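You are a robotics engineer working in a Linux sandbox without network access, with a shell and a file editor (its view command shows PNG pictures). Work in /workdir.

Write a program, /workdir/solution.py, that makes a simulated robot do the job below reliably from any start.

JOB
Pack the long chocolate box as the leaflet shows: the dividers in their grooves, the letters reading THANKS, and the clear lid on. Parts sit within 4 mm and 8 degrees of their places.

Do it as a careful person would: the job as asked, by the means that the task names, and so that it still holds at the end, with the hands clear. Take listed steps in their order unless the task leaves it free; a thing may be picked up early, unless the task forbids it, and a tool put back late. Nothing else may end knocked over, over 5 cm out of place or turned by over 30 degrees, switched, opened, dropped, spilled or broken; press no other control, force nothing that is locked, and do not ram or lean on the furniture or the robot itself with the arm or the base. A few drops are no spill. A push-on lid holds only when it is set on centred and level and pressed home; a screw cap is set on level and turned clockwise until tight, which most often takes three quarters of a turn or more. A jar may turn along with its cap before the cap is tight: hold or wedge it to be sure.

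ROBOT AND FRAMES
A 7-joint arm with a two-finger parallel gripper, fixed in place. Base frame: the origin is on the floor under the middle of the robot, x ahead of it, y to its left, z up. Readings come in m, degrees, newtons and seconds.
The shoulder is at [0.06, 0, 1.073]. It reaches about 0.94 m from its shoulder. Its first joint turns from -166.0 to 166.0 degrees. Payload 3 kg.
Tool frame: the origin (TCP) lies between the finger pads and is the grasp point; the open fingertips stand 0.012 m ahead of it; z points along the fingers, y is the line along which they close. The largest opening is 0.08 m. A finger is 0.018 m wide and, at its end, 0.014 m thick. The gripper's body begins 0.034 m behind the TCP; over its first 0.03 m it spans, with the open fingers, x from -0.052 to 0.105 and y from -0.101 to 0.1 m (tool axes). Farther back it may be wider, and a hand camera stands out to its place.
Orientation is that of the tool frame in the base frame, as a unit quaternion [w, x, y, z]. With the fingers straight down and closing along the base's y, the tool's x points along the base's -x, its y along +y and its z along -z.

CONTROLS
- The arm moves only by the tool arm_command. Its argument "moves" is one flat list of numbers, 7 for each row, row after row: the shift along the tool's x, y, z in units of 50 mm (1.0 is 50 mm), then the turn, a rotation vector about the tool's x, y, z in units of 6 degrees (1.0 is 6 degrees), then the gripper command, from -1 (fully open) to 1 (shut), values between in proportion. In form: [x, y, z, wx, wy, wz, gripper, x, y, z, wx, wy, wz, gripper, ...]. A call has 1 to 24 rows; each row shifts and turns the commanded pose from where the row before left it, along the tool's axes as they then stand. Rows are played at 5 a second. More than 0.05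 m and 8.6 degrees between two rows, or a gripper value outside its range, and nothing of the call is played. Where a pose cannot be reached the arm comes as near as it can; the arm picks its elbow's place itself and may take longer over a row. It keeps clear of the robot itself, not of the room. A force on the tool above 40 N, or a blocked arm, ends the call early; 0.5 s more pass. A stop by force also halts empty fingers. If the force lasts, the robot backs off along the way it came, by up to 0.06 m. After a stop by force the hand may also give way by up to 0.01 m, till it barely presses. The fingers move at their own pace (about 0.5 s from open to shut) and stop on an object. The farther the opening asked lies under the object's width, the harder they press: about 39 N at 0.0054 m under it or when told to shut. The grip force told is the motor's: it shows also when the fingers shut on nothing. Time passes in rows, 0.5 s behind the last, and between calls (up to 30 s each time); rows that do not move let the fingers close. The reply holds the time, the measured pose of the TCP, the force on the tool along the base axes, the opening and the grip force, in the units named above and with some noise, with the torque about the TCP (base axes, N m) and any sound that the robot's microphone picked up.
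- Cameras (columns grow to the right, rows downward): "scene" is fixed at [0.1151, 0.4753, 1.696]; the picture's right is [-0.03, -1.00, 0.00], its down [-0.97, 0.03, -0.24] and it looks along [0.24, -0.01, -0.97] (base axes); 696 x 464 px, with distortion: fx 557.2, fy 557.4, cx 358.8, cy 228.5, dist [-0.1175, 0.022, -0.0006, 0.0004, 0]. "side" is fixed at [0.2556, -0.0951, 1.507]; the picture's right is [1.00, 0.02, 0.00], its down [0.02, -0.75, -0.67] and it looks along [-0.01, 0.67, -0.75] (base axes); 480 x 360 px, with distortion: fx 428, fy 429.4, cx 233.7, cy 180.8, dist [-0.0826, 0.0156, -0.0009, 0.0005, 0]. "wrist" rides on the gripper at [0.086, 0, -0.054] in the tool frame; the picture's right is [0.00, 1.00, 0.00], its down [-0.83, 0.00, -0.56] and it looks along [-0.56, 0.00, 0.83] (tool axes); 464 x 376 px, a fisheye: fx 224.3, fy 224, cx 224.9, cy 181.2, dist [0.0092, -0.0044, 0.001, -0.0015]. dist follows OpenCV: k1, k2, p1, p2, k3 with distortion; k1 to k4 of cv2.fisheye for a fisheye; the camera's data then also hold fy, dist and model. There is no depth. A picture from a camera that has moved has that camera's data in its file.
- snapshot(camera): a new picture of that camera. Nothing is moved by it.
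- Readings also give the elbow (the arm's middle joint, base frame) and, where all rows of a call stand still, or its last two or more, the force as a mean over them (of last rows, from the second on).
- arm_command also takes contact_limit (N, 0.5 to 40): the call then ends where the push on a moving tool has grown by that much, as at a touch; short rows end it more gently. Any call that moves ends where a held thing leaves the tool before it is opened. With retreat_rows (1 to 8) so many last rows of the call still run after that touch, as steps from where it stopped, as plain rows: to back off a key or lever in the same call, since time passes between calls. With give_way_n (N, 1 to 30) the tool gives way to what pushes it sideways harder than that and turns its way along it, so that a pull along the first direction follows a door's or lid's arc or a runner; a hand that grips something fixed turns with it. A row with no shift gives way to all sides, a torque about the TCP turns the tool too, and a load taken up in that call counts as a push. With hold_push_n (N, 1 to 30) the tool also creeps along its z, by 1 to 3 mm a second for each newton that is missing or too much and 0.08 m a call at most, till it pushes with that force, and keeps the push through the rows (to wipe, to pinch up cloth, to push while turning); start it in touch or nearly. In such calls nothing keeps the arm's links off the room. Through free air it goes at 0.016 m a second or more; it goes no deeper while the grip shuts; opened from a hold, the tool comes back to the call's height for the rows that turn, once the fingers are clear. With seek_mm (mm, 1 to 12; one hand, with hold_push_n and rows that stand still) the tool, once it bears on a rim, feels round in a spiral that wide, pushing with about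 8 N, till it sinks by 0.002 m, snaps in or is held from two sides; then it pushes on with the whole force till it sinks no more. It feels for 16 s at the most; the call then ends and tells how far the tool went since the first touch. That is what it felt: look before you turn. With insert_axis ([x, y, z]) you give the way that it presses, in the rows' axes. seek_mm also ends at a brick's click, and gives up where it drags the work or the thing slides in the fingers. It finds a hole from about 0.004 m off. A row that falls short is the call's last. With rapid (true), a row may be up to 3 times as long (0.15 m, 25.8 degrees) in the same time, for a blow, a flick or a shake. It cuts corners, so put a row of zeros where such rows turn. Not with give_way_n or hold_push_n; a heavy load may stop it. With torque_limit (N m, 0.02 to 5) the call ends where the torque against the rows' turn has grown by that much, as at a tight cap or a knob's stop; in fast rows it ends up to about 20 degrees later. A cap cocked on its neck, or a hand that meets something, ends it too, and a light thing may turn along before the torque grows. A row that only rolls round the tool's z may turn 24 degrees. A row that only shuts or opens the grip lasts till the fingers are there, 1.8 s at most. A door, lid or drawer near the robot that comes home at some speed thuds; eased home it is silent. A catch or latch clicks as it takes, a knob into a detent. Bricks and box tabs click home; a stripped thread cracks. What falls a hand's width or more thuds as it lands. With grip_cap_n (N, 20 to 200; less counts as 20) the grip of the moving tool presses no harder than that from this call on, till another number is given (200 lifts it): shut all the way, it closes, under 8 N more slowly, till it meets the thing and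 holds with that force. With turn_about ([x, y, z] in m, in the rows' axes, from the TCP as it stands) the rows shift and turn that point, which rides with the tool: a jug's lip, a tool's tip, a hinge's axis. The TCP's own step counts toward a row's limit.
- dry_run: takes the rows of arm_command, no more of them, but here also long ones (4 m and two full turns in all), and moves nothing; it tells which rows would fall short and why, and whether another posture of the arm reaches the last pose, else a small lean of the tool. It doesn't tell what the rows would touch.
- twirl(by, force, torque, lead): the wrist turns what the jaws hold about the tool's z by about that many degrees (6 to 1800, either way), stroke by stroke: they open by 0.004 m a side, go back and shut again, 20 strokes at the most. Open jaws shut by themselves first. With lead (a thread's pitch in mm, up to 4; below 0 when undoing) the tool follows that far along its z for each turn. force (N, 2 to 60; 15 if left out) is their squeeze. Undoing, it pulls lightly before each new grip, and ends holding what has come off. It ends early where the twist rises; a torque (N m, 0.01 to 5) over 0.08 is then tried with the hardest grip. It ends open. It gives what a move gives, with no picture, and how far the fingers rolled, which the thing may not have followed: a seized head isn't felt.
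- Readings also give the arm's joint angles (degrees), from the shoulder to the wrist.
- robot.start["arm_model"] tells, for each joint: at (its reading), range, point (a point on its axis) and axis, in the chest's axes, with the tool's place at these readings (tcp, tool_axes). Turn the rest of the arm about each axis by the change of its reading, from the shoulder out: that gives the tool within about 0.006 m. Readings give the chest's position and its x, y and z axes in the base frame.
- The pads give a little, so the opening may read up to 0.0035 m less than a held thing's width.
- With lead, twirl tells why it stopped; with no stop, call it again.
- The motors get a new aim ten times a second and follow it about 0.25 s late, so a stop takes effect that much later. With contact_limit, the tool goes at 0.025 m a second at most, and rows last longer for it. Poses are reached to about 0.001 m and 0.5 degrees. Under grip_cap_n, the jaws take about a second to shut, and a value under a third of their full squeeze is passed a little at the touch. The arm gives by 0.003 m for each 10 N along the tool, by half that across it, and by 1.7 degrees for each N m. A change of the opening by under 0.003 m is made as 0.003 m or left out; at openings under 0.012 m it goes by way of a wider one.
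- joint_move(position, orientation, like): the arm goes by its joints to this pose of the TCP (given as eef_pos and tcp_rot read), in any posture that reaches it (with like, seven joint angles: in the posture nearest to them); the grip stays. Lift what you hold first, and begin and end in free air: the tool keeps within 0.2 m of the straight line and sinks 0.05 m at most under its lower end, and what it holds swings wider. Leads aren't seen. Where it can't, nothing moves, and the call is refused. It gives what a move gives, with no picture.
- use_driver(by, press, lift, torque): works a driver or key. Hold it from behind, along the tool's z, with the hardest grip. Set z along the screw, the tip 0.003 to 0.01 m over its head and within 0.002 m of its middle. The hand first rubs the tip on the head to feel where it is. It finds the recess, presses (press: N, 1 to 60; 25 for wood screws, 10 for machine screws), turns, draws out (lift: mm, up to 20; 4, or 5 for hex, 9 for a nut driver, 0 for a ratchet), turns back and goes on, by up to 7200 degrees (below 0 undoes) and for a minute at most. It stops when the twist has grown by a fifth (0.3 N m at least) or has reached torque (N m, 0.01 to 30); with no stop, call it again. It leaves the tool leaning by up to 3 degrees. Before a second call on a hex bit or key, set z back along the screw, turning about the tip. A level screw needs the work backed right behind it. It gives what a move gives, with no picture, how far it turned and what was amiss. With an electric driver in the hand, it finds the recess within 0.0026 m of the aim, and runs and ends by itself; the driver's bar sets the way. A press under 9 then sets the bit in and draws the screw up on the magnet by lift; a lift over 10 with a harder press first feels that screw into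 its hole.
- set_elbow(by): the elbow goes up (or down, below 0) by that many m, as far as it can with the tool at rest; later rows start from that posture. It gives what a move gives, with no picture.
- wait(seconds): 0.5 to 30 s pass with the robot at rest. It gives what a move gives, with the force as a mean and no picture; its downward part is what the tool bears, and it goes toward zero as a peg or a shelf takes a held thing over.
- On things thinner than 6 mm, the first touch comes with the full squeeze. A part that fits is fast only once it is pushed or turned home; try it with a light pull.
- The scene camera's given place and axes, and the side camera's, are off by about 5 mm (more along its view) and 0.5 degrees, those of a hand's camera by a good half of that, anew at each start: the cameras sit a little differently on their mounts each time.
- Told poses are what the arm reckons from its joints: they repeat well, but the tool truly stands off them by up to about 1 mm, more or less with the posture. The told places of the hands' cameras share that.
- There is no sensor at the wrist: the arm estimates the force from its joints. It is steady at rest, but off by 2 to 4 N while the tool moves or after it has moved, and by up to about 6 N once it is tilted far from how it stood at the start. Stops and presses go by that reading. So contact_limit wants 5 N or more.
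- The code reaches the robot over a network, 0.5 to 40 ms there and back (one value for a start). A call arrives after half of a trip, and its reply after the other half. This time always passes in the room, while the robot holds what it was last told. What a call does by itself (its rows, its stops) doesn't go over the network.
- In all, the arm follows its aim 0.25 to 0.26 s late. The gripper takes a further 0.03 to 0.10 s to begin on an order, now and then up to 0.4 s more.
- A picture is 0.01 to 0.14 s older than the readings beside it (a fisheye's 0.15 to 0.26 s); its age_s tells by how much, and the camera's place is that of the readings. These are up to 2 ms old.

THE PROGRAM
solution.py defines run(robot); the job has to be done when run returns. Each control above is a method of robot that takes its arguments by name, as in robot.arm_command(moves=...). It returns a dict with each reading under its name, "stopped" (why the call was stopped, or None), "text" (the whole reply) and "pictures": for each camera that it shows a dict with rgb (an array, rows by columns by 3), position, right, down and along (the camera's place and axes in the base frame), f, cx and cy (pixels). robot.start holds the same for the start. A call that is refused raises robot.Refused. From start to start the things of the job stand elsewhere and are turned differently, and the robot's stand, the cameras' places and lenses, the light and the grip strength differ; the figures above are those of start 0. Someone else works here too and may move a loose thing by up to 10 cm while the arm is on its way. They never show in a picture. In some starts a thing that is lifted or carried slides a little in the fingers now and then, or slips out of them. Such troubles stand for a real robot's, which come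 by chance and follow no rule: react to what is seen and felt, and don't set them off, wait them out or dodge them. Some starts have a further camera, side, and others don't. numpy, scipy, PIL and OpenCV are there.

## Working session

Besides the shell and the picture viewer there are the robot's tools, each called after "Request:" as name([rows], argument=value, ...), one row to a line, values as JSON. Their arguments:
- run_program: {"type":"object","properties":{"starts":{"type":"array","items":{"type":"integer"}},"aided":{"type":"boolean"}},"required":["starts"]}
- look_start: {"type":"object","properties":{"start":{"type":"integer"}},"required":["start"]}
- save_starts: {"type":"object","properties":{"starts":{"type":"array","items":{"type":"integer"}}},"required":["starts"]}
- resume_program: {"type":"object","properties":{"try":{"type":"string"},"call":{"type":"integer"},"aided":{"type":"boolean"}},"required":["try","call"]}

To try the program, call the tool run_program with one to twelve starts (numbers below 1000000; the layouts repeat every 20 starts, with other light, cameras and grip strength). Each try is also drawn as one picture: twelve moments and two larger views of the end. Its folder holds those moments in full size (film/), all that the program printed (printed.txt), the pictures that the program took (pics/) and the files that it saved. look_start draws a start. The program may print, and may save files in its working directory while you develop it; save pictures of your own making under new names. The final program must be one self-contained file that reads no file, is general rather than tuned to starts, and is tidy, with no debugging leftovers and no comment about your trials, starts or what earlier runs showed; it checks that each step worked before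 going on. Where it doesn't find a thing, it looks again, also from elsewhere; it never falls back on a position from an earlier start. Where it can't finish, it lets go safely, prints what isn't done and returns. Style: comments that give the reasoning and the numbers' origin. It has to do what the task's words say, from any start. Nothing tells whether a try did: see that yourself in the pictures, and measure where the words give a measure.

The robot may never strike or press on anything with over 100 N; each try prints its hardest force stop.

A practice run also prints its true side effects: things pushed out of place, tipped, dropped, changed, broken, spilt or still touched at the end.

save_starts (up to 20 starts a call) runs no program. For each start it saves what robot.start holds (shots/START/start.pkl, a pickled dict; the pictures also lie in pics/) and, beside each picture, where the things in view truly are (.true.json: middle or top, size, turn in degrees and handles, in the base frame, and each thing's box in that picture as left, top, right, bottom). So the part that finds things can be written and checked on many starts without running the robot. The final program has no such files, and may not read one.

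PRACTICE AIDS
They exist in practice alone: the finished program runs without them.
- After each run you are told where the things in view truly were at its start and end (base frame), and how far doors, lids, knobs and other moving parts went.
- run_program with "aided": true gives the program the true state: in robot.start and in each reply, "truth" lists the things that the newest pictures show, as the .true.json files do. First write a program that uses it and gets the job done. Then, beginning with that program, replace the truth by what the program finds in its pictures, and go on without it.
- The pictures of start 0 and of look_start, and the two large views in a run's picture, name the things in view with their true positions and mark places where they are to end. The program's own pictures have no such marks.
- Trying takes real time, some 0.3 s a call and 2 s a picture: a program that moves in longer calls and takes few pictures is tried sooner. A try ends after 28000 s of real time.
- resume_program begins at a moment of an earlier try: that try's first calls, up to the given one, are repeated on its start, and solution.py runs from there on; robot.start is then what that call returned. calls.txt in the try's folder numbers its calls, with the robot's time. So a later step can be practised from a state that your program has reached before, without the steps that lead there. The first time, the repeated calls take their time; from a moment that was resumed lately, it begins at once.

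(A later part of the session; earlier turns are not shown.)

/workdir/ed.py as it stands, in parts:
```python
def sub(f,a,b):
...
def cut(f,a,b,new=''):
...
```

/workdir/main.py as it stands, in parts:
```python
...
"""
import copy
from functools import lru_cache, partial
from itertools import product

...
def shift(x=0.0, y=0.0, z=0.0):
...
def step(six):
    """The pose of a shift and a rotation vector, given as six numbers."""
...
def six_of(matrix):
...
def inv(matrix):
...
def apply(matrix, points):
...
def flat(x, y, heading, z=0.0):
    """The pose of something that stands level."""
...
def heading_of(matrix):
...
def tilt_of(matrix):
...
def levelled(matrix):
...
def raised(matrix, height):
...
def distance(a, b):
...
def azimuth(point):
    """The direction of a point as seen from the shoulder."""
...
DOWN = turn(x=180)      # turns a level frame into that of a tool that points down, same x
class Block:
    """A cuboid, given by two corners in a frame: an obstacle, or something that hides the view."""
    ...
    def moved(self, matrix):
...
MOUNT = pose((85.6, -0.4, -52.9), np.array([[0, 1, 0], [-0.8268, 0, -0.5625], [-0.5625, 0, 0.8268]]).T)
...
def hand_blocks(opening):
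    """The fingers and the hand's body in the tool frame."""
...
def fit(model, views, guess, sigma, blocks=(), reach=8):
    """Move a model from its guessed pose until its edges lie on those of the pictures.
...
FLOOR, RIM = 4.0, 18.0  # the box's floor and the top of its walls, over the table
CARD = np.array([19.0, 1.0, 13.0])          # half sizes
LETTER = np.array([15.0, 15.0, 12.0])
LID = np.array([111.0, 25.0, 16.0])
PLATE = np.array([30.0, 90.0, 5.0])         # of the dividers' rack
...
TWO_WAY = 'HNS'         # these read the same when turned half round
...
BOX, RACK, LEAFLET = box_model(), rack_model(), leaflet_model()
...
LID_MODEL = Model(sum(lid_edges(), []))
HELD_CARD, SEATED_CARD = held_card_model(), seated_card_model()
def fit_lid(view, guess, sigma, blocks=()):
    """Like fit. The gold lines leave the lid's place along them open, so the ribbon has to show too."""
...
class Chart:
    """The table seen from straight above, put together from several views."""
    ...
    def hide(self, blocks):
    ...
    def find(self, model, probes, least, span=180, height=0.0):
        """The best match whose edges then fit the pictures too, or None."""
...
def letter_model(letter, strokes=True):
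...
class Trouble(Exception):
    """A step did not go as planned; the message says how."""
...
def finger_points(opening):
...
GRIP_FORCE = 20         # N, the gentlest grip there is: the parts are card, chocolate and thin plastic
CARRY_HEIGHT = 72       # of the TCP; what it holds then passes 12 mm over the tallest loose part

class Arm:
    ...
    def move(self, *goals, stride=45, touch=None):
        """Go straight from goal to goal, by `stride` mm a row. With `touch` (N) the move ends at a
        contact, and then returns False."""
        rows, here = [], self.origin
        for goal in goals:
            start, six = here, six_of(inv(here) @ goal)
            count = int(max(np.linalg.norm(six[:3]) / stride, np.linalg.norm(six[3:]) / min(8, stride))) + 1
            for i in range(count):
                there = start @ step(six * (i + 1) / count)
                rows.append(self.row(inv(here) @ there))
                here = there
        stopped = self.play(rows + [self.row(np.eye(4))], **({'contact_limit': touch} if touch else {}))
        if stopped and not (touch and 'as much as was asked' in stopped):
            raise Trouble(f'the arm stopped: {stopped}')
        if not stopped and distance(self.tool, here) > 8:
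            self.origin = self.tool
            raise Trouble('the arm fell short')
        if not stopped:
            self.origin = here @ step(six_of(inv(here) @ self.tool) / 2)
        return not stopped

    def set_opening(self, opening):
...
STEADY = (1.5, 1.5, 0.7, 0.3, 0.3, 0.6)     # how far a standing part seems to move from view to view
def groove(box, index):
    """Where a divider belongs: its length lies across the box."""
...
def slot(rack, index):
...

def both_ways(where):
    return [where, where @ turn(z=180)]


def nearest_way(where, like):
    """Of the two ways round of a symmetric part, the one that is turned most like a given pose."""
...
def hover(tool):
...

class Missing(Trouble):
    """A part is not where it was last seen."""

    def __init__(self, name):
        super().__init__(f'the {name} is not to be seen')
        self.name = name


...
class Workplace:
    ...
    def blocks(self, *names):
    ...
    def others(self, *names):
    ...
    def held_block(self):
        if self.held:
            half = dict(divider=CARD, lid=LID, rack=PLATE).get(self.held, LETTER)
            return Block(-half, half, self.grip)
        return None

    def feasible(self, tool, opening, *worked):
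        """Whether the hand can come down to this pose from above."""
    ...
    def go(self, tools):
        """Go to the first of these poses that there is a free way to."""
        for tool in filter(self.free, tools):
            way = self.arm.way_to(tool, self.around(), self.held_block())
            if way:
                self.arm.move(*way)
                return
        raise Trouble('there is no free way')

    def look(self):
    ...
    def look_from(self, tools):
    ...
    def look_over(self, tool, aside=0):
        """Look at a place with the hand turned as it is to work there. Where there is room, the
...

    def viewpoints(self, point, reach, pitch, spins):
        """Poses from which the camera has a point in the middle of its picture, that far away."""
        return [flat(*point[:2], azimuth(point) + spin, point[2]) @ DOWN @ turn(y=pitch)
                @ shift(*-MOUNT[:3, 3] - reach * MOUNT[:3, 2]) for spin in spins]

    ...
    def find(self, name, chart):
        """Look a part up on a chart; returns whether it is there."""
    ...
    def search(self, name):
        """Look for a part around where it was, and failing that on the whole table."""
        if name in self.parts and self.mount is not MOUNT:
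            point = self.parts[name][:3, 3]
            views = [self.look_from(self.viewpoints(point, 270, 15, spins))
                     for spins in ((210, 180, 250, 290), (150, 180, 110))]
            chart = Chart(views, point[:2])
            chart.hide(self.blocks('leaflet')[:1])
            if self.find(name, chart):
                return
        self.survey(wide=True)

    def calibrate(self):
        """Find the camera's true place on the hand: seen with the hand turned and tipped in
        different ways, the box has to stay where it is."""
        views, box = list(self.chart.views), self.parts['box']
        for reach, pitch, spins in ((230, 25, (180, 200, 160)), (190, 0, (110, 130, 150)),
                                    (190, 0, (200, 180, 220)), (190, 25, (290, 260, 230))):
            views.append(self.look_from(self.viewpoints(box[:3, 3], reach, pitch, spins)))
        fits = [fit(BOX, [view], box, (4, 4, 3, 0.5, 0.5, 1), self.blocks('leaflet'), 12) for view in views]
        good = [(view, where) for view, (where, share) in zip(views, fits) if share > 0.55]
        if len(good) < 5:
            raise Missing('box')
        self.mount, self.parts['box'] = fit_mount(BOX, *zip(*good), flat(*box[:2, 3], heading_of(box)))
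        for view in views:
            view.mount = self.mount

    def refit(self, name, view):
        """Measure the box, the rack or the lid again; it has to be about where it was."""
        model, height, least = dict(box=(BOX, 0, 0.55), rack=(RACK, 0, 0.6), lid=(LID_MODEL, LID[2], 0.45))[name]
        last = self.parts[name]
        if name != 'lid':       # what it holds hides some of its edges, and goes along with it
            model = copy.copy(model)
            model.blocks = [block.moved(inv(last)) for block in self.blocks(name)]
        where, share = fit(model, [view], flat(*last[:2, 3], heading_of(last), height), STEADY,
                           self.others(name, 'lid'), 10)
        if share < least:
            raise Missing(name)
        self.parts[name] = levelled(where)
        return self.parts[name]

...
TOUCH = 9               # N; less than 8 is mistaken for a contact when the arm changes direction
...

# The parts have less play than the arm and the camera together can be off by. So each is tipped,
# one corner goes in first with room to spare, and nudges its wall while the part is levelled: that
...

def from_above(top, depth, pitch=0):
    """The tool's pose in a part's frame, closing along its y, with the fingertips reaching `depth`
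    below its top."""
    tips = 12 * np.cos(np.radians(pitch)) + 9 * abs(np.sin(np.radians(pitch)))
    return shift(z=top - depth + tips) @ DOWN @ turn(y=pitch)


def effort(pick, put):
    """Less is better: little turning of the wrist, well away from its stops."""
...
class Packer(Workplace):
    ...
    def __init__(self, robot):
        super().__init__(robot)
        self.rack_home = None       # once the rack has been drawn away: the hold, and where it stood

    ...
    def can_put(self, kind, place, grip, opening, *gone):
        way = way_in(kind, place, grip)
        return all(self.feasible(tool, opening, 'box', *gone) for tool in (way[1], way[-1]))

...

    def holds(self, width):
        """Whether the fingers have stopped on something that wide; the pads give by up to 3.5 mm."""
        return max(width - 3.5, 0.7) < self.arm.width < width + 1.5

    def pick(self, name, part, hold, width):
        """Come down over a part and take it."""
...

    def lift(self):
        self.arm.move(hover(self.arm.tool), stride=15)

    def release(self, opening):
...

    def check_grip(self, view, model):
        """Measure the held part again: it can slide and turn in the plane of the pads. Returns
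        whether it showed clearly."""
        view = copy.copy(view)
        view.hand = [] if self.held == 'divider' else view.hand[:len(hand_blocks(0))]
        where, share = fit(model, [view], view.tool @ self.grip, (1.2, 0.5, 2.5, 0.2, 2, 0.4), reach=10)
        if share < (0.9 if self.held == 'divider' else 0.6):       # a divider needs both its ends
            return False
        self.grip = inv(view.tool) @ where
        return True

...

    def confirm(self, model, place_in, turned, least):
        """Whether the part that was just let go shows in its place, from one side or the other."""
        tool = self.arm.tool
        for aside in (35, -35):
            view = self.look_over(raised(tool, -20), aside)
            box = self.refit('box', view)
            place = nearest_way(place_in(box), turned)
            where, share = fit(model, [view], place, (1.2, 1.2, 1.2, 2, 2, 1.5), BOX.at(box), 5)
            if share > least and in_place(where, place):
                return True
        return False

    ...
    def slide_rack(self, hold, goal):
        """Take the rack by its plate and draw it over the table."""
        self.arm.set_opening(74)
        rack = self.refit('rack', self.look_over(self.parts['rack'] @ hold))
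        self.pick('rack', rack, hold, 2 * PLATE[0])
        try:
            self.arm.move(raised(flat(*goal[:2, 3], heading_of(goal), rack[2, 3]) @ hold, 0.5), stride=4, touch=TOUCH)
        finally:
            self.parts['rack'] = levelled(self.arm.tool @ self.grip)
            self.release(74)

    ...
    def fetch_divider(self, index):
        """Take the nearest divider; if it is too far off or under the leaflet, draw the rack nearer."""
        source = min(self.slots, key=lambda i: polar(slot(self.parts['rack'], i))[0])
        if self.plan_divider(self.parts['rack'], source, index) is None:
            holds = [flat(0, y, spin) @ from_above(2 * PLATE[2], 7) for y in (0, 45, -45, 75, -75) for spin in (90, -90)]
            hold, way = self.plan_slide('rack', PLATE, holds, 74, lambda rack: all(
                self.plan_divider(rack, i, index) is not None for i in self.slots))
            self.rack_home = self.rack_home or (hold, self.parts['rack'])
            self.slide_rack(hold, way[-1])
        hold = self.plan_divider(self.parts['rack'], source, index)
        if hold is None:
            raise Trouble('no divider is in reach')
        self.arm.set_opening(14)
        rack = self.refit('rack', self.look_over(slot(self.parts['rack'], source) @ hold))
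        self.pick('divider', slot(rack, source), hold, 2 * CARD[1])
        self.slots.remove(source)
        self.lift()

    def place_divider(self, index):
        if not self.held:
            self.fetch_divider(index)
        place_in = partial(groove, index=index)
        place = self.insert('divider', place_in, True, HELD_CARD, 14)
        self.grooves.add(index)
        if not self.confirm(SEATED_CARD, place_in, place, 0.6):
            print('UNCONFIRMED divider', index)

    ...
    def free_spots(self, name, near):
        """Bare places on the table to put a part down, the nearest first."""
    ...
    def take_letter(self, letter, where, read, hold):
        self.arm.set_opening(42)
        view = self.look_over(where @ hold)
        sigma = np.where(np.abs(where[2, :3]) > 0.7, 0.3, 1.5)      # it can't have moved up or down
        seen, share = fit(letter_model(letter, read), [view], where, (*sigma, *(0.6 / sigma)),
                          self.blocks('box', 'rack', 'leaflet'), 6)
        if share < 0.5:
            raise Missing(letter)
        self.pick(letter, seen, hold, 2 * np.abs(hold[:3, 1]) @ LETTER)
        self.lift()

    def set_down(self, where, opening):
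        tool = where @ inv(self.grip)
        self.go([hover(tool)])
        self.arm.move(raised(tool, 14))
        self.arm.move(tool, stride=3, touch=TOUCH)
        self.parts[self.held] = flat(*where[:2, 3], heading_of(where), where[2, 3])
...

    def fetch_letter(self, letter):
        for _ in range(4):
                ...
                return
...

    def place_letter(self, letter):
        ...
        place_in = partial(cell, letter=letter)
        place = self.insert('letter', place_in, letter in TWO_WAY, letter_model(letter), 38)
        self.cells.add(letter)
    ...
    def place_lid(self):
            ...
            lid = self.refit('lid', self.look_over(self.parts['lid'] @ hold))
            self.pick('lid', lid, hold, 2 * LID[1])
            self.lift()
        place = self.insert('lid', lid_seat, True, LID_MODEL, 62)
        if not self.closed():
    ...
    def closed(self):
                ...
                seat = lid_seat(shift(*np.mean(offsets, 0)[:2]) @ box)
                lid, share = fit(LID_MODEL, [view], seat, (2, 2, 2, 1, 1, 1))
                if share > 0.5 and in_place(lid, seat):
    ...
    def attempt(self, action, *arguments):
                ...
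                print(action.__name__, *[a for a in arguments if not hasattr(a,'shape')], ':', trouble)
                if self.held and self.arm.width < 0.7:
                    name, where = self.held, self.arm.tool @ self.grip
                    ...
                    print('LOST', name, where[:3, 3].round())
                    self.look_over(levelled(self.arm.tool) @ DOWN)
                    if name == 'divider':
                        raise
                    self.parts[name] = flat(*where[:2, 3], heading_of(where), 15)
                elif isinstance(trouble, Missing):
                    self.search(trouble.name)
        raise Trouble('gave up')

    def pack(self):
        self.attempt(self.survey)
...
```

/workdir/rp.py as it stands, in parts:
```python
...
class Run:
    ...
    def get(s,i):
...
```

```bash
cd /workdir && python - <<'E'
from ed import *
H='src/h_pack.py'; G='src/g_job.py'; F='src/f_arm.py'
# ---- arm
sub(F,'''        if stopped and not (touch and''','''        if 'left the tool' in (stopped or '') or self.opening == 0 and self.width < EMPTY:
            raise Trouble('the part slipped out of the fingers')
        if stopped and not (touch and''')
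sub(F,'''CARRY_HEIGHT = 72 ''','''EMPTY = 0.7             # the opening of shut fingers reads 0.2, and 1.5 on a divider
CARRY_HEIGHT = 72 ''')
# ---- workplace
sub(G,'''        for reach, pitch, spins in ((230, 25, (180, 200, 160)), (190, 0, (110, 130, 150)),
                                    (190, 0, (200, 180, 220)), (190, 25, (290, 260, 230))):
            views.append(self.look_from(self.viewpoints(box[:3, 3], reach, pitch, spins)))
''','''        for reach, pitches, spins in ((230, (25, 12, 0), (180, 200, 160)), (190, (0, 25), (110, 130, 150)),
                                      (190, (0, 25), (200, 180, 220)), (190, (25, 0), (290, 260, 230))):
            with suppress(NoWay):
                views.append(self.look_from(self.viewpoints(box[:3, 3], reach, pitches, spins)))
''')
sub(G,'''    def viewpoints(self, point, reach, pitch, spins):''','''    def viewpoints(self, point, reach, pitches, spins):''')
sub(G,'''reach * MOUNT[:3, 2]) for spin in spins]''','''reach * MOUNT[:3, 2]) for pitch in pitches for spin in spins]''')
sub(G,'''        raise Trouble('there is no free way')''','''        raise NoWay('there is no free way')''')
sub(G,'''class Missing(Trouble):''','''class NoWay(Trouble):
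    """None of the poses asked for can be got to."""


class Missing(Trouble):''')
sub(G,'''        if name in self.parts and self.mount is not MOUNT:
            point = self.parts[name][:3, 3]
            views = [self.look_from(self.viewpoints(point, 270, 15, spins))
                     for spins in ((210, 180, 250, 290), (150, 180, 110))]
            chart = Chart(views, point[:2])
            chart.hide(self.blocks('leaflet')[:1])
            if self.find(name, chart):
                return
''','''        if name in self.parts and self.mount is not MOUNT:
            point = self.parts[name][:3, 3]
            with suppress(NoWay):
                views = [self.look_from(self.viewpoints(point, 270, (15, 0, 35), spins))
                         for spins in ((210, 180, 250, 290), (150, 180, 110))]
                chart = Chart(views, point[:2])
                chart.hide(self.blocks('leaflet')[:1])
                if self.find(name, chart):
                    return
''')
cut(G,'        model, height, least = dict(box=','        self.parts[name] = levelled(where)','''        last, others = self.parts[name], self.others(name, 'lid')
        if name == 'lid':
            where, share = fit_lid(view, flat(*last[:2, 3], heading_of(last), LID[2]), (2, 3, 0.7, 0.3, 0.3, 2), others)
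        else:                   # what it holds hides some of its edges, and goes along with it
            model = copy.copy(BOX if name == 'box' else RACK)
            model.blocks = [block.moved(inv(last)) for block in self.blocks(name)]
            where, share = fit(model, [view], flat(*last[:2, 3], heading_of(last)), STEADY, others, 10)
        if share < 0.58:
            raise Missing(name)
''')
sub('src/a_geometry.py','import copy\n','import copy\nfrom contextlib import suppress\n')
# ---- job
cut(H,'# The parts have less play','def from_above','''
def wiggle(first, last, swings):
    """Steps from one to another, each put off the straight way by a swing (x, y, turn about z)."""
    return [np.add(numbers, (x, y, 0, 0, 0, angle))
            for numbers, (x, y, angle) in zip(np.linspace(first, last, len(swings)), swings)]


# The parts have less play than the arm and the camera together can be off by. So each is tipped,
# one corner goes in first with room to spare, and nudges its wall while the part is levelled: that
# leaves all the play to the other side. Where that doesn't help, the part is wiggled as it passes
# the rim, 14 mm over the floor; the lagging arm makes about two thirds of each swing.
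# Given are the first corner and the steps of its way, as shifts from its place and turns about
# itself; x points to the camera's side of the hand.
WAYS_IN = dict(
    # 0.5 mm of play to each wall, and 1 mm to each side of a groove. One end follows the other.
    divider=((-CARD[0], 0, -CARD[2]),
             [(1.5, 0, 18, 0, -12, 0),
              *wiggle((1.5, 0, 15.5, 0, -12, 0), (1.5, 0, 11.5, 0, -12, 0), [(0, y, 0) for y in (2, -2, 2, -2, 1)]),
              (1.5, 0, 10, 0, -12, 0), (-1.2, 0, 10, 0, -11, 0),
              *wiggle((-1.6, 0, 10, 0, -8, 0), (-2.4, 0, 10, 0, -2.5, 0), [(0, 0, a) for a in (2.9, -2.9) * 3]),
              (-2.5, 0, 8, 0, -1, 0), (-2.2, 0, 1, 0, 0, 0)]),
    # 1.75 mm to each divider, whose top is 26 mm up, and 1.5 mm to each wall.
    letter=((-LETTER[0], 0, -LETTER[2]),
            [(1.5, 0, 30, 0, -10, 0), (1.5, 0, 23, 0, -10, 0), (-1.2, 0, 22.5, 0, -9, 0), (-1.2, 0, 21.5, 0, 0, 0),
             *wiggle((0, 0, 15.5, 0, 0, 0), (0, 0, 12, 0, 0, 0),
                     [(-1, 1.6, 0), (-1, -1.6, 0), (1, -1.6, 0), (1, 1.6, 0)] * 2),
             (0, 0, 10, 0, 0, 0), (0, 0, 1, 0, 0, 0)]),
    # About 1 mm all round the walls; it is levelled first across the box and then along it.
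    lid=(-LID, [(-1.8, -1.8, 18, 6, -3, 0), (-1.8, -1.8, 11, 6, -3, 0), (1.5, 1.5, 10.8, 6, -3, 0),
                (1.5, 1.5, 10.5, 0, -3, 0), (1.5, 0.8, 10, 0, 0, 0), (0.5, 0.3, 6, 0, 0, 0), (0.5, 0.3, 0, 0, 0, 0)]))


def way_in(kind, place, grip):
    """The tool's poses on the way into a place."""
    corner, steps = WAYS_IN[kind]
    tool = place @ inv(grip)
    pivot = nearest_way(place, tool) @ shift(*corner)
    return [pivot @ step(numbers) @ inv(pivot) @ tool for numbers in steps]


''')
sub(H,'''        self.rack_home = None ''','''        self.hold = None            # how the held part was taken, and where from
        self.origin = None
        self.jolted = False         # whether it has since been pushed against something
        self.rack_home = None ''')
sub(H,'''        return all(self.feasible(tool, opening, 'box', *gone) for tool in (way[1], way[-1]))''','''        return all(self.feasible(tool, opening, 'box', *gone) for tool in (way[0], way[2], way[-1]))''')
cut(H,'    def holds(self, width):','    def lift(self):','''    def pick(self, name, part, hold):
        """Come down over a part and take it."""
        tool = part @ hold
        self.arm.move(hover(tool), raised(tool, 24))
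        if not self.arm.move(tool, stride=5, touch=TOUCH):
            self.lift()
            raise Trouble(f'the fingers met something on the way to the {name}')
        self.origin = part
        self.take(name, part, hold)

    def take(self, name, part, hold):
        """Shut the fingers; they have to stop on the part's width, less the 3.5 mm that the pads may give."""
        arm, opening, width = self.arm, self.arm.opening, 2 * np.abs(hold[:3, 1]) @ half_size(name)
        arm.set_opening(0)
        if not max(width - 3.5, EMPTY) < arm.width < width + 1.5:
            self.release(opening)
            raise Trouble(f'the fingers did not get the {name}')
        # The pads bring the part to their middle and square to themselves.
        planned, measured = inv(hold), inv(arm.tool) @ part
        self.held, self.grip = name, shift(*(measured - planned)[:3, 3] * (1, 0, 1)) @ planned
        self.hold, self.jolted = hold, False
        self.parts.pop(name, None)

''')
cut(H,'    def check_grip(self, view, model):','    def confirm(self','''    def check_grip(self, view, x=1.2, z=2.5):
        """Measure the held part again, given how far it may have slid along the pads in x and z.
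        It only turns between them when it is jolted. Returns whether it showed clearly."""
        view, guess = copy.copy(view), view.tool @ self.grip
        sigma = (x, 0.5, z, 0.2, 3 if self.jolted else 0.7, 0.4)
        view.hand = [] if self.held == 'divider' else view.hand[:len(hand_blocks(0))]
        if self.held == 'lid':
            where, share = fit_lid(view, guess, sigma)
        elif self.held == 'divider':    # its one corner can't tell a turn from a slide
            where, share = fit(HELD_CARD, [view], guess, np.multiply(sigma, (0.5, 1, 1, 1, 0, 1)), reach=14)
        else:
            where, share = fit(letter_model(self.held), [view], guess, sigma, reach=12)
        if share < (0.8 if self.held == 'divider' else 0.55):
            return False
        self.grip = inv(view.tool) @ where
        return True

    def insert(self, kind, place_in, either_way, opening):
        """Put the held part into its place, which `place_in` gives for a pose of the box, and let
        go. Returns the place, turned as the part is."""
        arm, place = self.arm, place_in(self.parts['box'])
        ways = [way for way in both_ways(place)[:1 + either_way] if self.can_put(kind, way, self.grip, opening)]
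        if not ways:
            raise Trouble(f'the place for the {self.held} is out of reach')
        place = min(ways, key=lambda way: effort(arm.tool, way @ inv(self.grip)))
        for aside in (0, 25, -25):      # another background may show the held part better
            view = self.look_over(place @ inv(self.grip), aside)
            place = nearest_way(place_in(self.refit('box', view)), place)
            if self.check_grip(view):
                break
        over = way_in(kind, place, self.grip)[0]
        arm.move(raised(over, max(CARRY_HEIGHT - over[2, 3], 10)), raised(over, 10))
        arm.move(raised(over, 2))
        # From here the box is seen as the part was, so that the errors of the camera's mount cancel.
        place = nearest_way(place_in(self.refit('box', self.look())), place)
        way = way_in(kind, place, self.grip)
        if kind == 'letter':        # the fingertips have to stay over the rim
            tips = apply(way[-1], finger_points(opening))[:, 2].min() - self.parts['box'][2, 3]
            way[-1] = raised(way[-1], max(RIM + 1 - tips, 0))
        if not arm.move(*way, stride=2, touch=TOUCH) and distance(arm.tool, way[-1]) > 2.5:
            self.jolted = True
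            self.lift()
            raise Trouble(f'the {self.held} did not go in')
        self.release(opening)
        # The box has gone along with the nudge.
        self.parts['box'] = levelled(shift(*(way[-1] @ self.grip - place)[:2, 3]) @ self.parts['box'])
        return place

''')
sub(H,"self.pick('rack', rack, hold, 2 * PLATE[0])","self.pick('rack', rack, hold)")
sub(H,"self.pick('divider', slot(rack, source), hold, 2 * CARD[1])","self.pick('divider', slot(rack, source), hold)")
sub(H,"self.pick(letter, seen, hold, 2 * np.abs(hold[:3, 1]) @ LETTER)","self.pick(letter, seen, hold)\n        self.jolted = tilt_of(seen) % 90 > 5        # a propped letter's tilt is only roughly known")
sub(H,"self.pick('lid', lid, hold, 2 * LID[1])","self.pick('lid', lid, hold)")
cut(H,'    def place_divider(self, index):',"        self.grooves.add(index)",'''    def regrip_divider(self):
        """Let the divider drop onto its edge on the table, between loosened fingers, and take it anew."""
        arm, card = self.arm, self.arm.tool @ self.grip
        heading = heading_of(card) - azimuth(card[:3, 3])
        stands = (flat(*spot, azimuth(spot) + heading + angle, CARD[2])
                  for spot in self.free_spots('divider', card[:2, 3]) for angle in (0, 30, -30, 60, -60))
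        stand = next((stand for stand in stands if self.feasible(stand @ self.hold, 14)), None)
        if stand is None:
            raise Trouble('there is no room to stand the divider')
        self.lower(raised(stand, 2))
        arm.set_opening(7)
        arm.move(stand @ self.hold, stride=3, touch=TOUCH)
        self.take('divider', stand, self.hold)
        arm.move(raised(arm.tool, 20), stride=15)
        self.check_grip(self.look(), x=6, z=0.3)

    def place_divider(self, index):
        if not self.held:
            self.fetch_divider(index)
        elif self.jolted:
            self.regrip_divider()
        place_in = partial(groove, index=index)
        place = self.insert('divider', place_in, True, 14)
''')
cut(H,'    def set_down(self, where, opening):','    def fetch_letter','')
sub(H,'    def check_grip(','''    def lower(self, where):
        """Carry the held part to a pose, the last bit gently and only till it touches."""
        tool = where @ inv(self.grip)
        self.go([hover(tool)])
        self.arm.move(raised(tool, 14))
        self.arm.move(tool, stride=3, touch=TOUCH)

    def set_down(self, where, opening):
        self.lower(where)
        self.parts[self.held] = flat(*where[:2, 3], heading_of(where), where[2, 3])
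        self.release(opening)

    def check_grip(''')
sub(H,"letter in TWO_WAY, letter_model(letter), 38)","letter in TWO_WAY, 38)")
sub(H,"        place = self.insert('lid', lid_seat, True, LID_MODEL, 62)","        self.insert('lid', lid_seat, True, 62)")
sub(H,"fit(LID_MODEL, [view], seat, (2, 2, 2, 1, 1, 1))","fit_lid(view, seat, (2, 2, 2, 1, 1, 1))")
sub(H,"if self.held and self.arm.width < 0.7:","if self.held and 'slipped' in str(trouble):")
sub(H,"""                    self.look_over(levelled(self.arm.tool) @ DOWN)
                    if name == 'divider':
                        raise
                    self.parts[name] = flat(*where[:2, 3], heading_of(where), 15)
""","""                    self.parts[name] = flat(*where[:2, 3], heading_of(where), 15)
                    if name == 'divider':
                        self.look_from(self.viewpoints(self.parts[name][:3, 3], 200, (15, 0, 35), (210, 180, 250, 290)))
                        raise
                    self.search(name)
""")
sub(G,'''        if self.held:
            half = dict(divider=CARD, lid=LID, rack=PLATE).get(self.held, LETTER)
            return Block(-half, half, self.grip)
        return None
''','''        return self.held and Block(-half_size(self.held), half_size(self.held), self.grip)
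''')
sub(G,'def both_ways(where):','''def half_size(name):
    return dict(divider=CARD, lid=LID, rack=PLATE).get(name, LETTER)


def both_ways(where):''')
E
python build.py log && python -m pyflakes main.py 2>/dev/null; python - <<'E'
from rp import *
for k in WAYS_IN:
    w=way_in(k,flat(400,0,0,17),inv(from_above(13,15)))
    print(k,sum(int(max(np.linalg.norm(s[:3])/2,np.linalg.norm(s[3:])/2))+1 for s in (six_of(inv(a)@b) for a,b in zip(w,w[1:]))))
E
```

```text
divider 40
letter 36
lid 21
```

Request:
run_program(starts=[100,102,105,109,112,113,114,115])

```text
start 100: the program ran to its end; ended at 577 s after 414 calls; force stops 0; side effects: none; picture: runs/017_start100/film.png
truly, at the start (base frame, m): long chocolate box middle [0.326, 0.519, 0.729], turned -64.0 degrees; card divider middle [0.198, 0.667, 0.743], turned -55.0 degrees; card divider middle [0.228, 0.687, 0.743], turned -55.0 degrees; card divider middle [0.257, 0.708, 0.743], turned -55.0 degrees; card divider middle [0.287, 0.728, 0.743], turned -55.0 degrees; card divider middle [0.316, 0.749, 0.743], turned -55.0 degrees; pink letter chocolate middle [0.316, 0.373, 0.732], turned 110.0 degrees; yellow letter chocolate middle [0.376, 0.279, 0.732], turned 66.0 degrees; green letter chocolate middle [0.336, 0.316, 0.732], turned 141.0 degrees; blue letter chocolate middle [0.167, 0.514, 0.732], turned 32.0 degrees; orange letter chocolate middle [0.463, 0.32, 0.74], turned 57.0 degrees; purple letter chocolate middle [0.57, 0.499, 0.732], turned -90.0 degrees; clear chocolate box lid middle [0.433, 0.598, 0.736], turned -39.0 degrees; divider rack middle [0.257, 0.708, 0.729], turned -55.0 degrees
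truly, at the end (base frame, m): long chocolate box middle [0.33, 0.521, 0.729], turned -65.0 degrees; card divider middle [0.299, 0.585, 0.737], turned 26.0 degrees; card divider middle [0.315, 0.553, 0.737], turned -154.0 degrees; card divider middle [0.33, 0.52, 0.737], turned -155.0 degrees; card divider middle [0.345, 0.488, 0.737], turned -155.0 degrees; card divider middle [0.361, 0.456, 0.737], turned -155.0 degrees; pink letter chocolate middle [0.292, 0.601, 0.736], turned -64.0 degrees; yellow letter chocolate middle [0.307, 0.568, 0.736], turned 117.0 degrees; green letter chocolate middle [0.323, 0.537, 0.736], turned -65.0 degrees; blue letter chocolate middle [0.337, 0.505, 0.736], turned -65.0 degrees; orange letter chocolate middle [0.353, 0.474, 0.736], turned -65.0 degrees; purple letter chocolate middle [0.369, 0.44, 0.736], turned -65.0 degrees; clear chocolate box lid middle [0.329, 0.521, 0.74], turned -65.0 degrees; divider rack middle [0.255, 0.709, 0.729], turned -55.0 degrees; setting board middle [0.502, 0.368, 0.724], turned -45.0 degrees; chocolate leaflet middle [0.528, 0.737, 0.853], turned -46.0 degrees
truly, parts that move: top small-parts cabinet drawer slides from 0 (shut) to 315 (open) mm: 0 at the start, 0 to 0 on the way, 0 at the end

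start 102: the program ran to its end; ended at 616 s after 502 calls; force stops 0; side effects: none; picture: runs/017_start102/film.png
truly, at the start (base frame, m): long chocolate box middle [0.061, 0.703, 0.729], turned 57.0 degrees; card divider middle [0.105, 0.545, 0.743], turned -32.0 degrees; card divider middle [0.124, 0.576, 0.743], turned -32.0 degrees; card divider middle [0.144, 0.606, 0.743], turned -32.0 degrees; card divider middle [0.163, 0.637, 0.743], turned -32.0 degrees; card divider middle [0.182, 0.667, 0.743], turned -32.0 degrees; pink letter chocolate middle [0.232, 0.572, 0.732], turned 83.0 degrees; yellow letter chocolate middle [0.45, 0.281, 0.738], turned 99.0 degrees; green letter chocolate middle [0.312, 0.5, 0.732], turned 11.0 degrees; blue letter chocolate middle [0.268, 0.378, 0.732], turned -72.0 degrees; orange letter chocolate middle [0.231, 0.429, 0.732], turned 36.0 degrees; purple letter chocolate middle [0.547, 0.508, 0.732], turned -171.0 degrees; clear chocolate box lid middle [0.363, 0.622, 0.736], turned -42.0 degrees; setting board middle [0.431, 0.368, 0.724], turned -45.0 degrees; chocolate leaflet middle [0.434, 0.758, 0.853], turned -46.0 degrees; divider rack middle [0.144, 0.606, 0.729], turned -32.0 degrees
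truly, at the end (base frame, m): long chocolate box middle [0.053, 0.714, 0.729], turned 54.0 degrees; card divider middle [0.095, 0.771, 0.737], turned -36.0 degrees; card divider middle [0.074, 0.742, 0.737], turned -36.0 degrees; card divider middle [0.053, 0.713, 0.737], turned -36.0 degrees; card divider middle [0.033, 0.685, 0.737], turned -36.0 degrees; card divider middle [0.011, 0.656, 0.737], turned -36.0 degrees; pink letter chocolate middle [0.106, 0.786, 0.736], turned -126.0 degrees; yellow letter chocolate middle [0.085, 0.757, 0.736], turned -126.0 degrees; green letter chocolate middle [0.063, 0.728, 0.736], turned -126.0 degrees; blue letter chocolate middle [0.041, 0.699, 0.736], turned -125.0 degrees; orange letter chocolate middle [0.022, 0.671, 0.736], turned -126.0 degrees; purple letter chocolate middle [0.002, 0.642, 0.736], turned -125.0 degrees; clear chocolate box lid middle [0.053, 0.713, 0.74], turned 54.0 degrees; divider rack middle [0.144, 0.606, 0.729], turned -33.0 degrees; chocolate leaflet middle [0.434, 0.758, 0.853], turned -46.0 degrees
truly, parts that move: top small-parts cabinet drawer slides from 0 (shut) to 315 (open) mm: 0 at the start, 0 to 0 on the way, 0 at the end
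place_letter N : the part slipped out of the fingers
LOST N [124. 683.  63.]
place_letter N : the N is not to be seen
place_letter N : the part slipped out of the fingers
LOST N [166. 656.  62.]

start 105: the program ran to its end; ended at 509 s after 396 calls; force stops 0; side effects: none; picture: runs/017_start105/film.png
truly, at the start (base frame, m): long chocolate box middle [0.394, -0.182, 0.729], turned -65.0 degrees; card divider middle [0.523, -0.041, 0.743], turned -149.0 degrees; card divider middle [0.541, -0.072, 0.743], turned -149.0 degrees; card divider middle [0.56, -0.102, 0.743], turned -149.0 degrees; card divider middle [0.579, -0.133, 0.743], turned -149.0 degrees; card divider middle [0.598, -0.164, 0.743], turned -149.0 degrees; pink letter chocolate middle [0.151, -0.29, 0.732], turned -153.0 degrees; yellow letter chocolate middle [0.177, -0.229, 0.732], turned -4.0 degrees; green letter chocolate middle [0.271, -0.244, 0.732], turned 60.0 degrees; blue letter chocolate middle [0.381, -0.494, 0.732], turned -7.0 degrees; orange letter chocolate middle [0.217, -0.464, 0.736], turned -140.0 degrees; purple letter chocolate middle [0.395, -0.327, 0.732], turned 138.0 degrees; clear chocolate box lid middle [0.505, -0.32, 0.736], turned -131.0 degrees; divider rack middle [0.56, -0.102, 0.729], turned -149.0 degrees; setting board middle [0.257, -0.391, 0.724], turned -134.0 degrees; chocolate leaflet middle [0.618, -0.443, 0.853], turned -135.0 degrees
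truly, at the end (base frame, m): long chocolate box middle [0.414, -0.179, 0.729], turned -67.0 degrees; card divider middle [0.385, -0.113, 0.737], turned -157.0 degrees; card divider middle [0.399, -0.146, 0.737], turned -157.0 degrees; card divider middle [0.414, -0.178, 0.737], turned -157.0 degrees; card divider middle [0.428, -0.211, 0.737], turned -157.0 degrees; card divider middle [0.442, -0.244, 0.737], turned -157.0 degrees; pink letter chocolate middle [0.379, -0.098, 0.736], turned -67.0 degrees; yellow letter chocolate middle [0.393, -0.13, 0.736], turned -67.0 degrees; green letter chocolate middle [0.407, -0.163, 0.736], turned -67.0 degrees; blue letter chocolate middle [0.422, -0.195, 0.736], turned 114.0 degrees; orange letter chocolate middle [0.435, -0.228, 0.736], turned -67.0 degrees; purple letter chocolate middle [0.449, -0.259, 0.736], turned 113.0 degrees; clear chocolate box lid middle [0.413, -0.178, 0.74], turned -67.0 degrees; divider rack middle [0.559, -0.102, 0.729], turned -148.0 degrees; chocolate leaflet middle [0.618, -0.443, 0.853], turned -135.0 degrees; setting board middle [0.257, -0.391, 0.724], turned -134.0 degrees
truly, parts that move: top small-parts cabinet drawer slides from 0 (shut) to 315 (open) mm: 0 at the start, 0 to 0 on the way, 0 at the end
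place_divider 3 : the divider did not go in
place_divider 3 : the divider did not go in
place_divider 4 : the divider did not go in

start 109: the program ran to its end; ended at 195 s after 138 calls; force stops 0; side effects: none; picture: runs/017_start109/film.png
truly, at the start (base frame, m): long chocolate box middle [0.254, 0.562, 0.729], turned -51.0 degrees; card divider middle [0.021, 0.622, 0.743], turned -61.0 degrees; card divider middle [0.052, 0.639, 0.743], turned -61.0 degrees; card divider middle [0.084, 0.656, 0.743], turned -61.0 degrees; card divider middle [0.115, 0.674, 0.743], turned -61.0 degrees; card divider middle [0.147, 0.691, 0.743], turned -61.0 degrees; pink letter chocolate middle [0.631, 0.562, 0.732], turned 58.0 degrees; yellow letter chocolate middle [0.15, 0.459, 0.732], turned -134.0 degrees; green letter chocolate middle [0.484, 0.472, 0.74], turned 132.0 degrees; blue letter chocolate middle [0.277, 0.319, 0.732], turned 69.0 degrees; orange letter chocolate middle [0.231, 0.389, 0.732], turned 27.0 degrees; purple letter chocolate middle [0.441, 0.443, 0.74], turned 95.0 degrees; clear chocolate box lid middle [0.315, 0.629, 0.736], turned -40.0 degrees; divider rack middle [0.084, 0.656, 0.729], turned -61.0 degrees
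truly, at the end (base frame, m): long chocolate box middle [0.264, 0.566, 0.729], turned -54.0 degrees; card divider middle [0.222, 0.623, 0.737], turned -144.0 degrees; card divider middle [0.243, 0.594, 0.737], turned -144.0 degrees; card divider middle [0.264, 0.566, 0.737], turned -144.0 degrees; card divider middle [0.285, 0.537, 0.737], turned -144.0 degrees; card divider middle [0.143, 0.689, 0.743], turned -61.0 degrees; pink letter chocolate middle [0.631, 0.562, 0.732], turned 58.0 degrees; yellow letter chocolate middle [0.15, 0.459, 0.732], turned -134.0 degrees; green letter chocolate middle [0.484, 0.472, 0.74], turned 132.0 degrees; blue letter chocolate middle [0.277, 0.319, 0.732], turned 69.0 degrees; orange letter chocolate middle [0.231, 0.389, 0.732], turned 27.0 degrees; purple letter chocolate middle [0.441, 0.443, 0.74], turned 95.0 degrees; clear chocolate box lid middle [0.315, 0.629, 0.736], turned -40.0 degrees; divider rack middle [0.08, 0.654, 0.729], turned -61.0 degrees; chocolate leaflet middle [0.406, 0.767, 0.853], turned -49.0 degrees
truly, parts that move: top small-parts cabinet drawer slides from 0 (shut) to 315 (open) mm: 0 at the start, 0 to 0 on the way, 0 at the end
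place_divider 3 : the divider did not go in
place_divider 4 : the part slipped out of the fingers
LOST divider [145. 689.  64.]
FAILED the part slipped out of the fingers

start 112: the program ran to its end; ended at 515 s after 378 calls; force stops 0; side effects: none; picture: runs/017_start112/film.png
truly, at the start (base frame, m): long chocolate box middle [0.073, 0.728, 0.729], turned 55.0 degrees; card divider middle [0.17, 0.562, 0.743], turned -50.0 degrees; card divider middle [0.198, 0.585, 0.743], turned -50.0 degrees; card divider middle [0.225, 0.608, 0.743], turned -50.0 degrees; card divider middle [0.253, 0.631, 0.743], turned -50.0 degrees; card divider middle [0.28, 0.654, 0.743], turned -50.0 degrees; pink letter chocolate middle [0.385, 0.306, 0.737], turned 157.0 degrees; yellow letter chocolate middle [0.4, 0.242, 0.732], turned -116.0 degrees; green letter chocolate middle [0.649, 0.468, 0.732], turned -34.0 degrees; blue letter chocolate middle [0.406, 0.398, 0.732], turned -84.0 degrees; orange letter chocolate middle [0.31, 0.55, 0.732], turned -122.0 degrees; purple letter chocolate middle [0.361, 0.438, 0.732], turned -47.0 degrees; clear chocolate box lid middle [0.442, 0.612, 0.736], turned -45.0 degrees; divider rack middle [0.225, 0.608, 0.729], turned -50.0 degrees; setting board middle [0.497, 0.355, 0.724], turned -47.0 degrees
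truly, at the end (base frame, m): long chocolate box middle [0.064, 0.74, 0.729], turned 54.0 degrees; card divider middle [0.107, 0.797, 0.737], turned -36.0 degrees; card divider middle [0.085, 0.768, 0.737], turned -36.0 degrees; card divider middle [0.064, 0.739, 0.737], turned -36.0 degrees; card divider middle [0.043, 0.711, 0.737], turned -36.0 degrees; card divider middle [0.022, 0.682, 0.737], turned -36.0 degrees; pink letter chocolate middle [0.116, 0.811, 0.736], turned -126.0 degrees; yellow letter chocolate middle [0.096, 0.783, 0.736], turned 54.0 degrees; green letter chocolate middle [0.075, 0.754, 0.736], turned -127.0 degrees; blue letter chocolate middle [0.053, 0.725, 0.736], turned -126.0 degrees; orange letter chocolate middle [0.033, 0.697, 0.736], turned -126.0 degrees; purple letter chocolate middle [0.013, 0.669, 0.736], turned 54.0 degrees; clear chocolate box lid middle [0.065, 0.739, 0.74], turned 54.0 degrees; divider rack middle [0.226, 0.609, 0.729], turned -50.0 degrees; peach wrapping sheet middle [-0.28, 0.562, 0.62], its own corners [[-0.456, 0.562, 0.62], [-0.279, 0.385, 0.62], [-0.103, 0.562, 0.62], [-0.28, 0.739, 0.62]], 100% lying open
truly, parts that move: top small-parts cabinet drawer slides from 0 (shut) to 315 (open) mm: 0 at the start, 0 to 0 on the way, 0 at the end

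start 113: the program ran to its end; ended at 413 s after 308 calls; force stops 0; side effects: none; picture: runs/017_start113/film.png
truly, at the start (base frame, m): long chocolate box middle [0.288, 0.37, 0.729], turned -121.0 degrees; card divider middle [0.106, 0.584, 0.743], turned -8.0 degrees; card divider middle [0.111, 0.62, 0.743], turned -8.0 degrees; card divider middle [0.116, 0.656, 0.743], turned -8.0 degrees; card divider middle [0.122, 0.691, 0.743], turned -8.0 degrees; card divider middle [0.127, 0.727, 0.743], turned -8.0 degrees; pink letter chocolate middle [0.206, 0.437, 0.732], turned 16.0 degrees; yellow letter chocolate middle [0.483, 0.401, 0.74], turned -105.0 degrees; green letter chocolate middle [0.299, 0.201, 0.732], turned 27.0 degrees; blue letter chocolate middle [0.627, 0.438, 0.732], turned -83.0 degrees; orange letter chocolate middle [0.365, 0.183, 0.732], turned 58.0 degrees; purple letter chocolate middle [0.212, 0.51, 0.732], turned 18.0 degrees; clear chocolate box lid middle [0.348, 0.552, 0.736], turned -49.0 degrees; divider rack middle [0.116, 0.656, 0.729], turned -8.0 degrees
truly, at the end (base frame, m): long chocolate box middle [0.276, 0.378, 0.729], turned -124.0 degrees; card divider middle [0.316, 0.437, 0.737], turned -34.0 degrees; card divider middle [0.295, 0.407, 0.737], turned -34.0 degrees; card divider middle [0.276, 0.378, 0.737], turned -34.0 degrees; card divider middle [0.256, 0.348, 0.737], turned -34.0 degrees; card divider middle [0.236, 0.319, 0.737], turned -34.0 degrees; pink letter chocolate middle [0.327, 0.451, 0.736], turned -124.0 degrees; yellow letter chocolate middle [0.305, 0.421, 0.736], turned -124.0 degrees; green letter chocolate middle [0.286, 0.393, 0.736], turned -124.0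 degrees; blue letter chocolate middle [0.627, 0.438, 0.732], turned -83.0 degrees; orange letter chocolate middle [0.365, 0.183, 0.732], turned 58.0 degrees; purple letter chocolate middle [0.212, 0.51, 0.732], turned 18.0 degrees; clear chocolate box lid middle [0.348, 0.552, 0.736], turned -49.0 degrees; setting board middle [0.451, 0.3, 0.724], turned -46.0 degrees; chocolate leaflet middle [0.462, 0.655, 0.853], turned -46.0 degrees; sealed wafer carton middle [0.754, 0.094, 0.791], turned -60.0 degrees
place_divider 0 : the divider did not go in
place_letter A : the A did not go in
place_letter N : there is no way to take the N
place_letter N : the N is not to be seen
place_letter N : the N is not to be seen
place_letter N : the N is not to be seen
place_letter N : the N is not to be seen
FAILED gave up

start 114: the program ran to its end; ended at 525 s after 387 calls; force stops 0; side effects: none; picture: runs/017_start114/film.png
truly, at the start (base frame, m): long chocolate box middle [0.32, 0.639, 0.729], turned 123.0 degrees; card divider middle [0.103, 0.727, 0.743], turned -57.0 degrees; card divider middle [0.133, 0.747, 0.743], turned -57.0 degrees; card divider middle [0.163, 0.767, 0.743], turned -57.0 degrees; card divider middle [0.193, 0.786, 0.743], turned -57.0 degrees; card divider middle [0.223, 0.806, 0.743], turned -57.0 degrees; pink letter chocolate middle [0.611, 0.508, 0.732], turned 105.0 degrees; yellow letter chocolate middle [0.192, 0.58, 0.732], turned 107.0 degrees; green letter chocolate middle [0.39, 0.399, 0.739], turned -14.0 degrees; blue letter chocolate middle [0.25, 0.484, 0.732], turned -56.0 degrees; orange letter chocolate middle [0.304, 0.422, 0.732], turned -168.0 degrees; purple letter chocolate middle [0.475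, 0.561, 0.732], turned -2.0 degrees; clear chocolate box lid middle [0.428, 0.698, 0.736], turned -46.0 degrees; setting board middle [0.502, 0.439, 0.724], turned -45.0 degrees
truly, at the end (base frame, m): long chocolate box middle [0.333, 0.643, 0.729], turned 123.0 degrees; card divider middle [0.294, 0.703, 0.737], turned -147.0 degrees; card divider middle [0.314, 0.673, 0.737], turned -147.0 degrees; card divider middle [0.333, 0.643, 0.737], turned -147.0 degrees; card divider middle [0.353, 0.613, 0.737], turned -147.0 degrees; card divider middle [0.372, 0.583, 0.737], turned -147.0 degrees; pink letter chocolate middle [0.284, 0.717, 0.736], turned -57.0 degrees; yellow letter chocolate middle [0.304, 0.687, 0.736], turned 123.0 degrees; green letter chocolate middle [0.322, 0.658, 0.736], turned -58.0 degrees; blue letter chocolate middle [0.343, 0.628, 0.736], turned -58.0 degrees; orange letter chocolate middle [0.361, 0.599, 0.736], turned -58.0 degrees; purple letter chocolate middle [0.381, 0.567, 0.736], turned -58.0 degrees; clear chocolate box lid middle [0.332, 0.643, 0.74], turned -57.0 degrees; divider rack middle [0.16, 0.767, 0.729], turned -56.0 degrees; setting board middle [0.502, 0.439, 0.724], turned -45.0 degrees; chocolate leaflet middle [0.51, 0.82, 0.853], turned -44.0 degrees
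truly, parts that move: top small-parts cabinet drawer slides from 0 (shut) to 315 (open) mm: 0 at the start, 0 to 0 on the way, 0 at the end

start 115: the program ran to its end; ended at 586 s after 453 calls; force stops 0; side effects: none; picture: runs/017_start115/film.png
truly, at the start (base frame, m): long chocolate box middle [0.297, 0.354, 0.729], turned 139.0 degrees; card divider middle [0.144, 0.644, 0.743], turned -32.0 degrees; card divider middle [0.163, 0.675, 0.743], turned -32.0 degrees; card divider middle [0.182, 0.705, 0.743], turned -32.0 degrees; card divider middle [0.201, 0.736, 0.743], turned -32.0 degrees; card divider middle [0.22, 0.767, 0.743], turned -32.0 degrees; pink letter chocolate middle [0.35, 0.494, 0.732], turned 130.0 degrees; yellow letter chocolate middle [0.35, 0.57, 0.732], turned 109.0 degrees; green letter chocolate middle [0.25, 0.516, 0.732], turned 123.0 degrees; blue letter chocolate middle [0.251, 0.601, 0.732], turned -30.0 degrees; orange letter chocolate middle [0.168, 0.527, 0.732], turned 174.0 degrees; purple letter chocolate middle [0.529, 0.423, 0.74], turned -137.0 degrees; clear chocolate box lid middle [0.411, 0.638, 0.736], turned -42.0 degrees; divider rack middle [0.182, 0.705, 0.729], turned -32.0 degrees; setting board middle [0.48, 0.395, 0.724], turned -42.0 degrees
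truly, at the end (base frame, m): long chocolate box middle [0.309, 0.368, 0.729], turned 138.0 degrees; card divider middle [0.256, 0.416, 0.737], turned -132.0 degrees; card divider middle [0.282, 0.392, 0.737], turned -132.0 degrees; card divider middle [0.309, 0.368, 0.737], turned -132.0 degrees; card divider middle [0.336, 0.344, 0.737], turned -132.0 degrees; card divider middle [0.362, 0.321, 0.737], turned -131.0 degrees; pink letter chocolate middle [0.243, 0.428, 0.736], turned -41.0 degrees; yellow letter chocolate middle [0.269, 0.404, 0.736], turned 138.0 degrees; green letter chocolate middle [0.296, 0.38, 0.736], turned -41.0 degrees; blue letter chocolate middle [0.322, 0.357, 0.736], turned -42.0 degrees; orange letter chocolate middle [0.349, 0.333, 0.736], turned -42.0 degrees; purple letter chocolate middle [0.376, 0.308, 0.736], turned -42.0 degrees; clear chocolate box lid middle [0.308, 0.368, 0.74], turned -42.0 degrees; setting board middle [0.48, 0.395, 0.724], turned -42.0 degrees; divider rack middle [0.18, 0.703, 0.729], turned -32.0 degrees
truly, parts that move: top small-parts cabinet drawer slides from 0 (shut) to 315 (open) mm: 0 at the start, 0 to 0 on the way, 0 at the end
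place_divider 3 : the divider did not go in
place_divider 4 : the divider did not go in
place_letter H : the fingers did not get the H
place_letter H : the H is not to be seen
```

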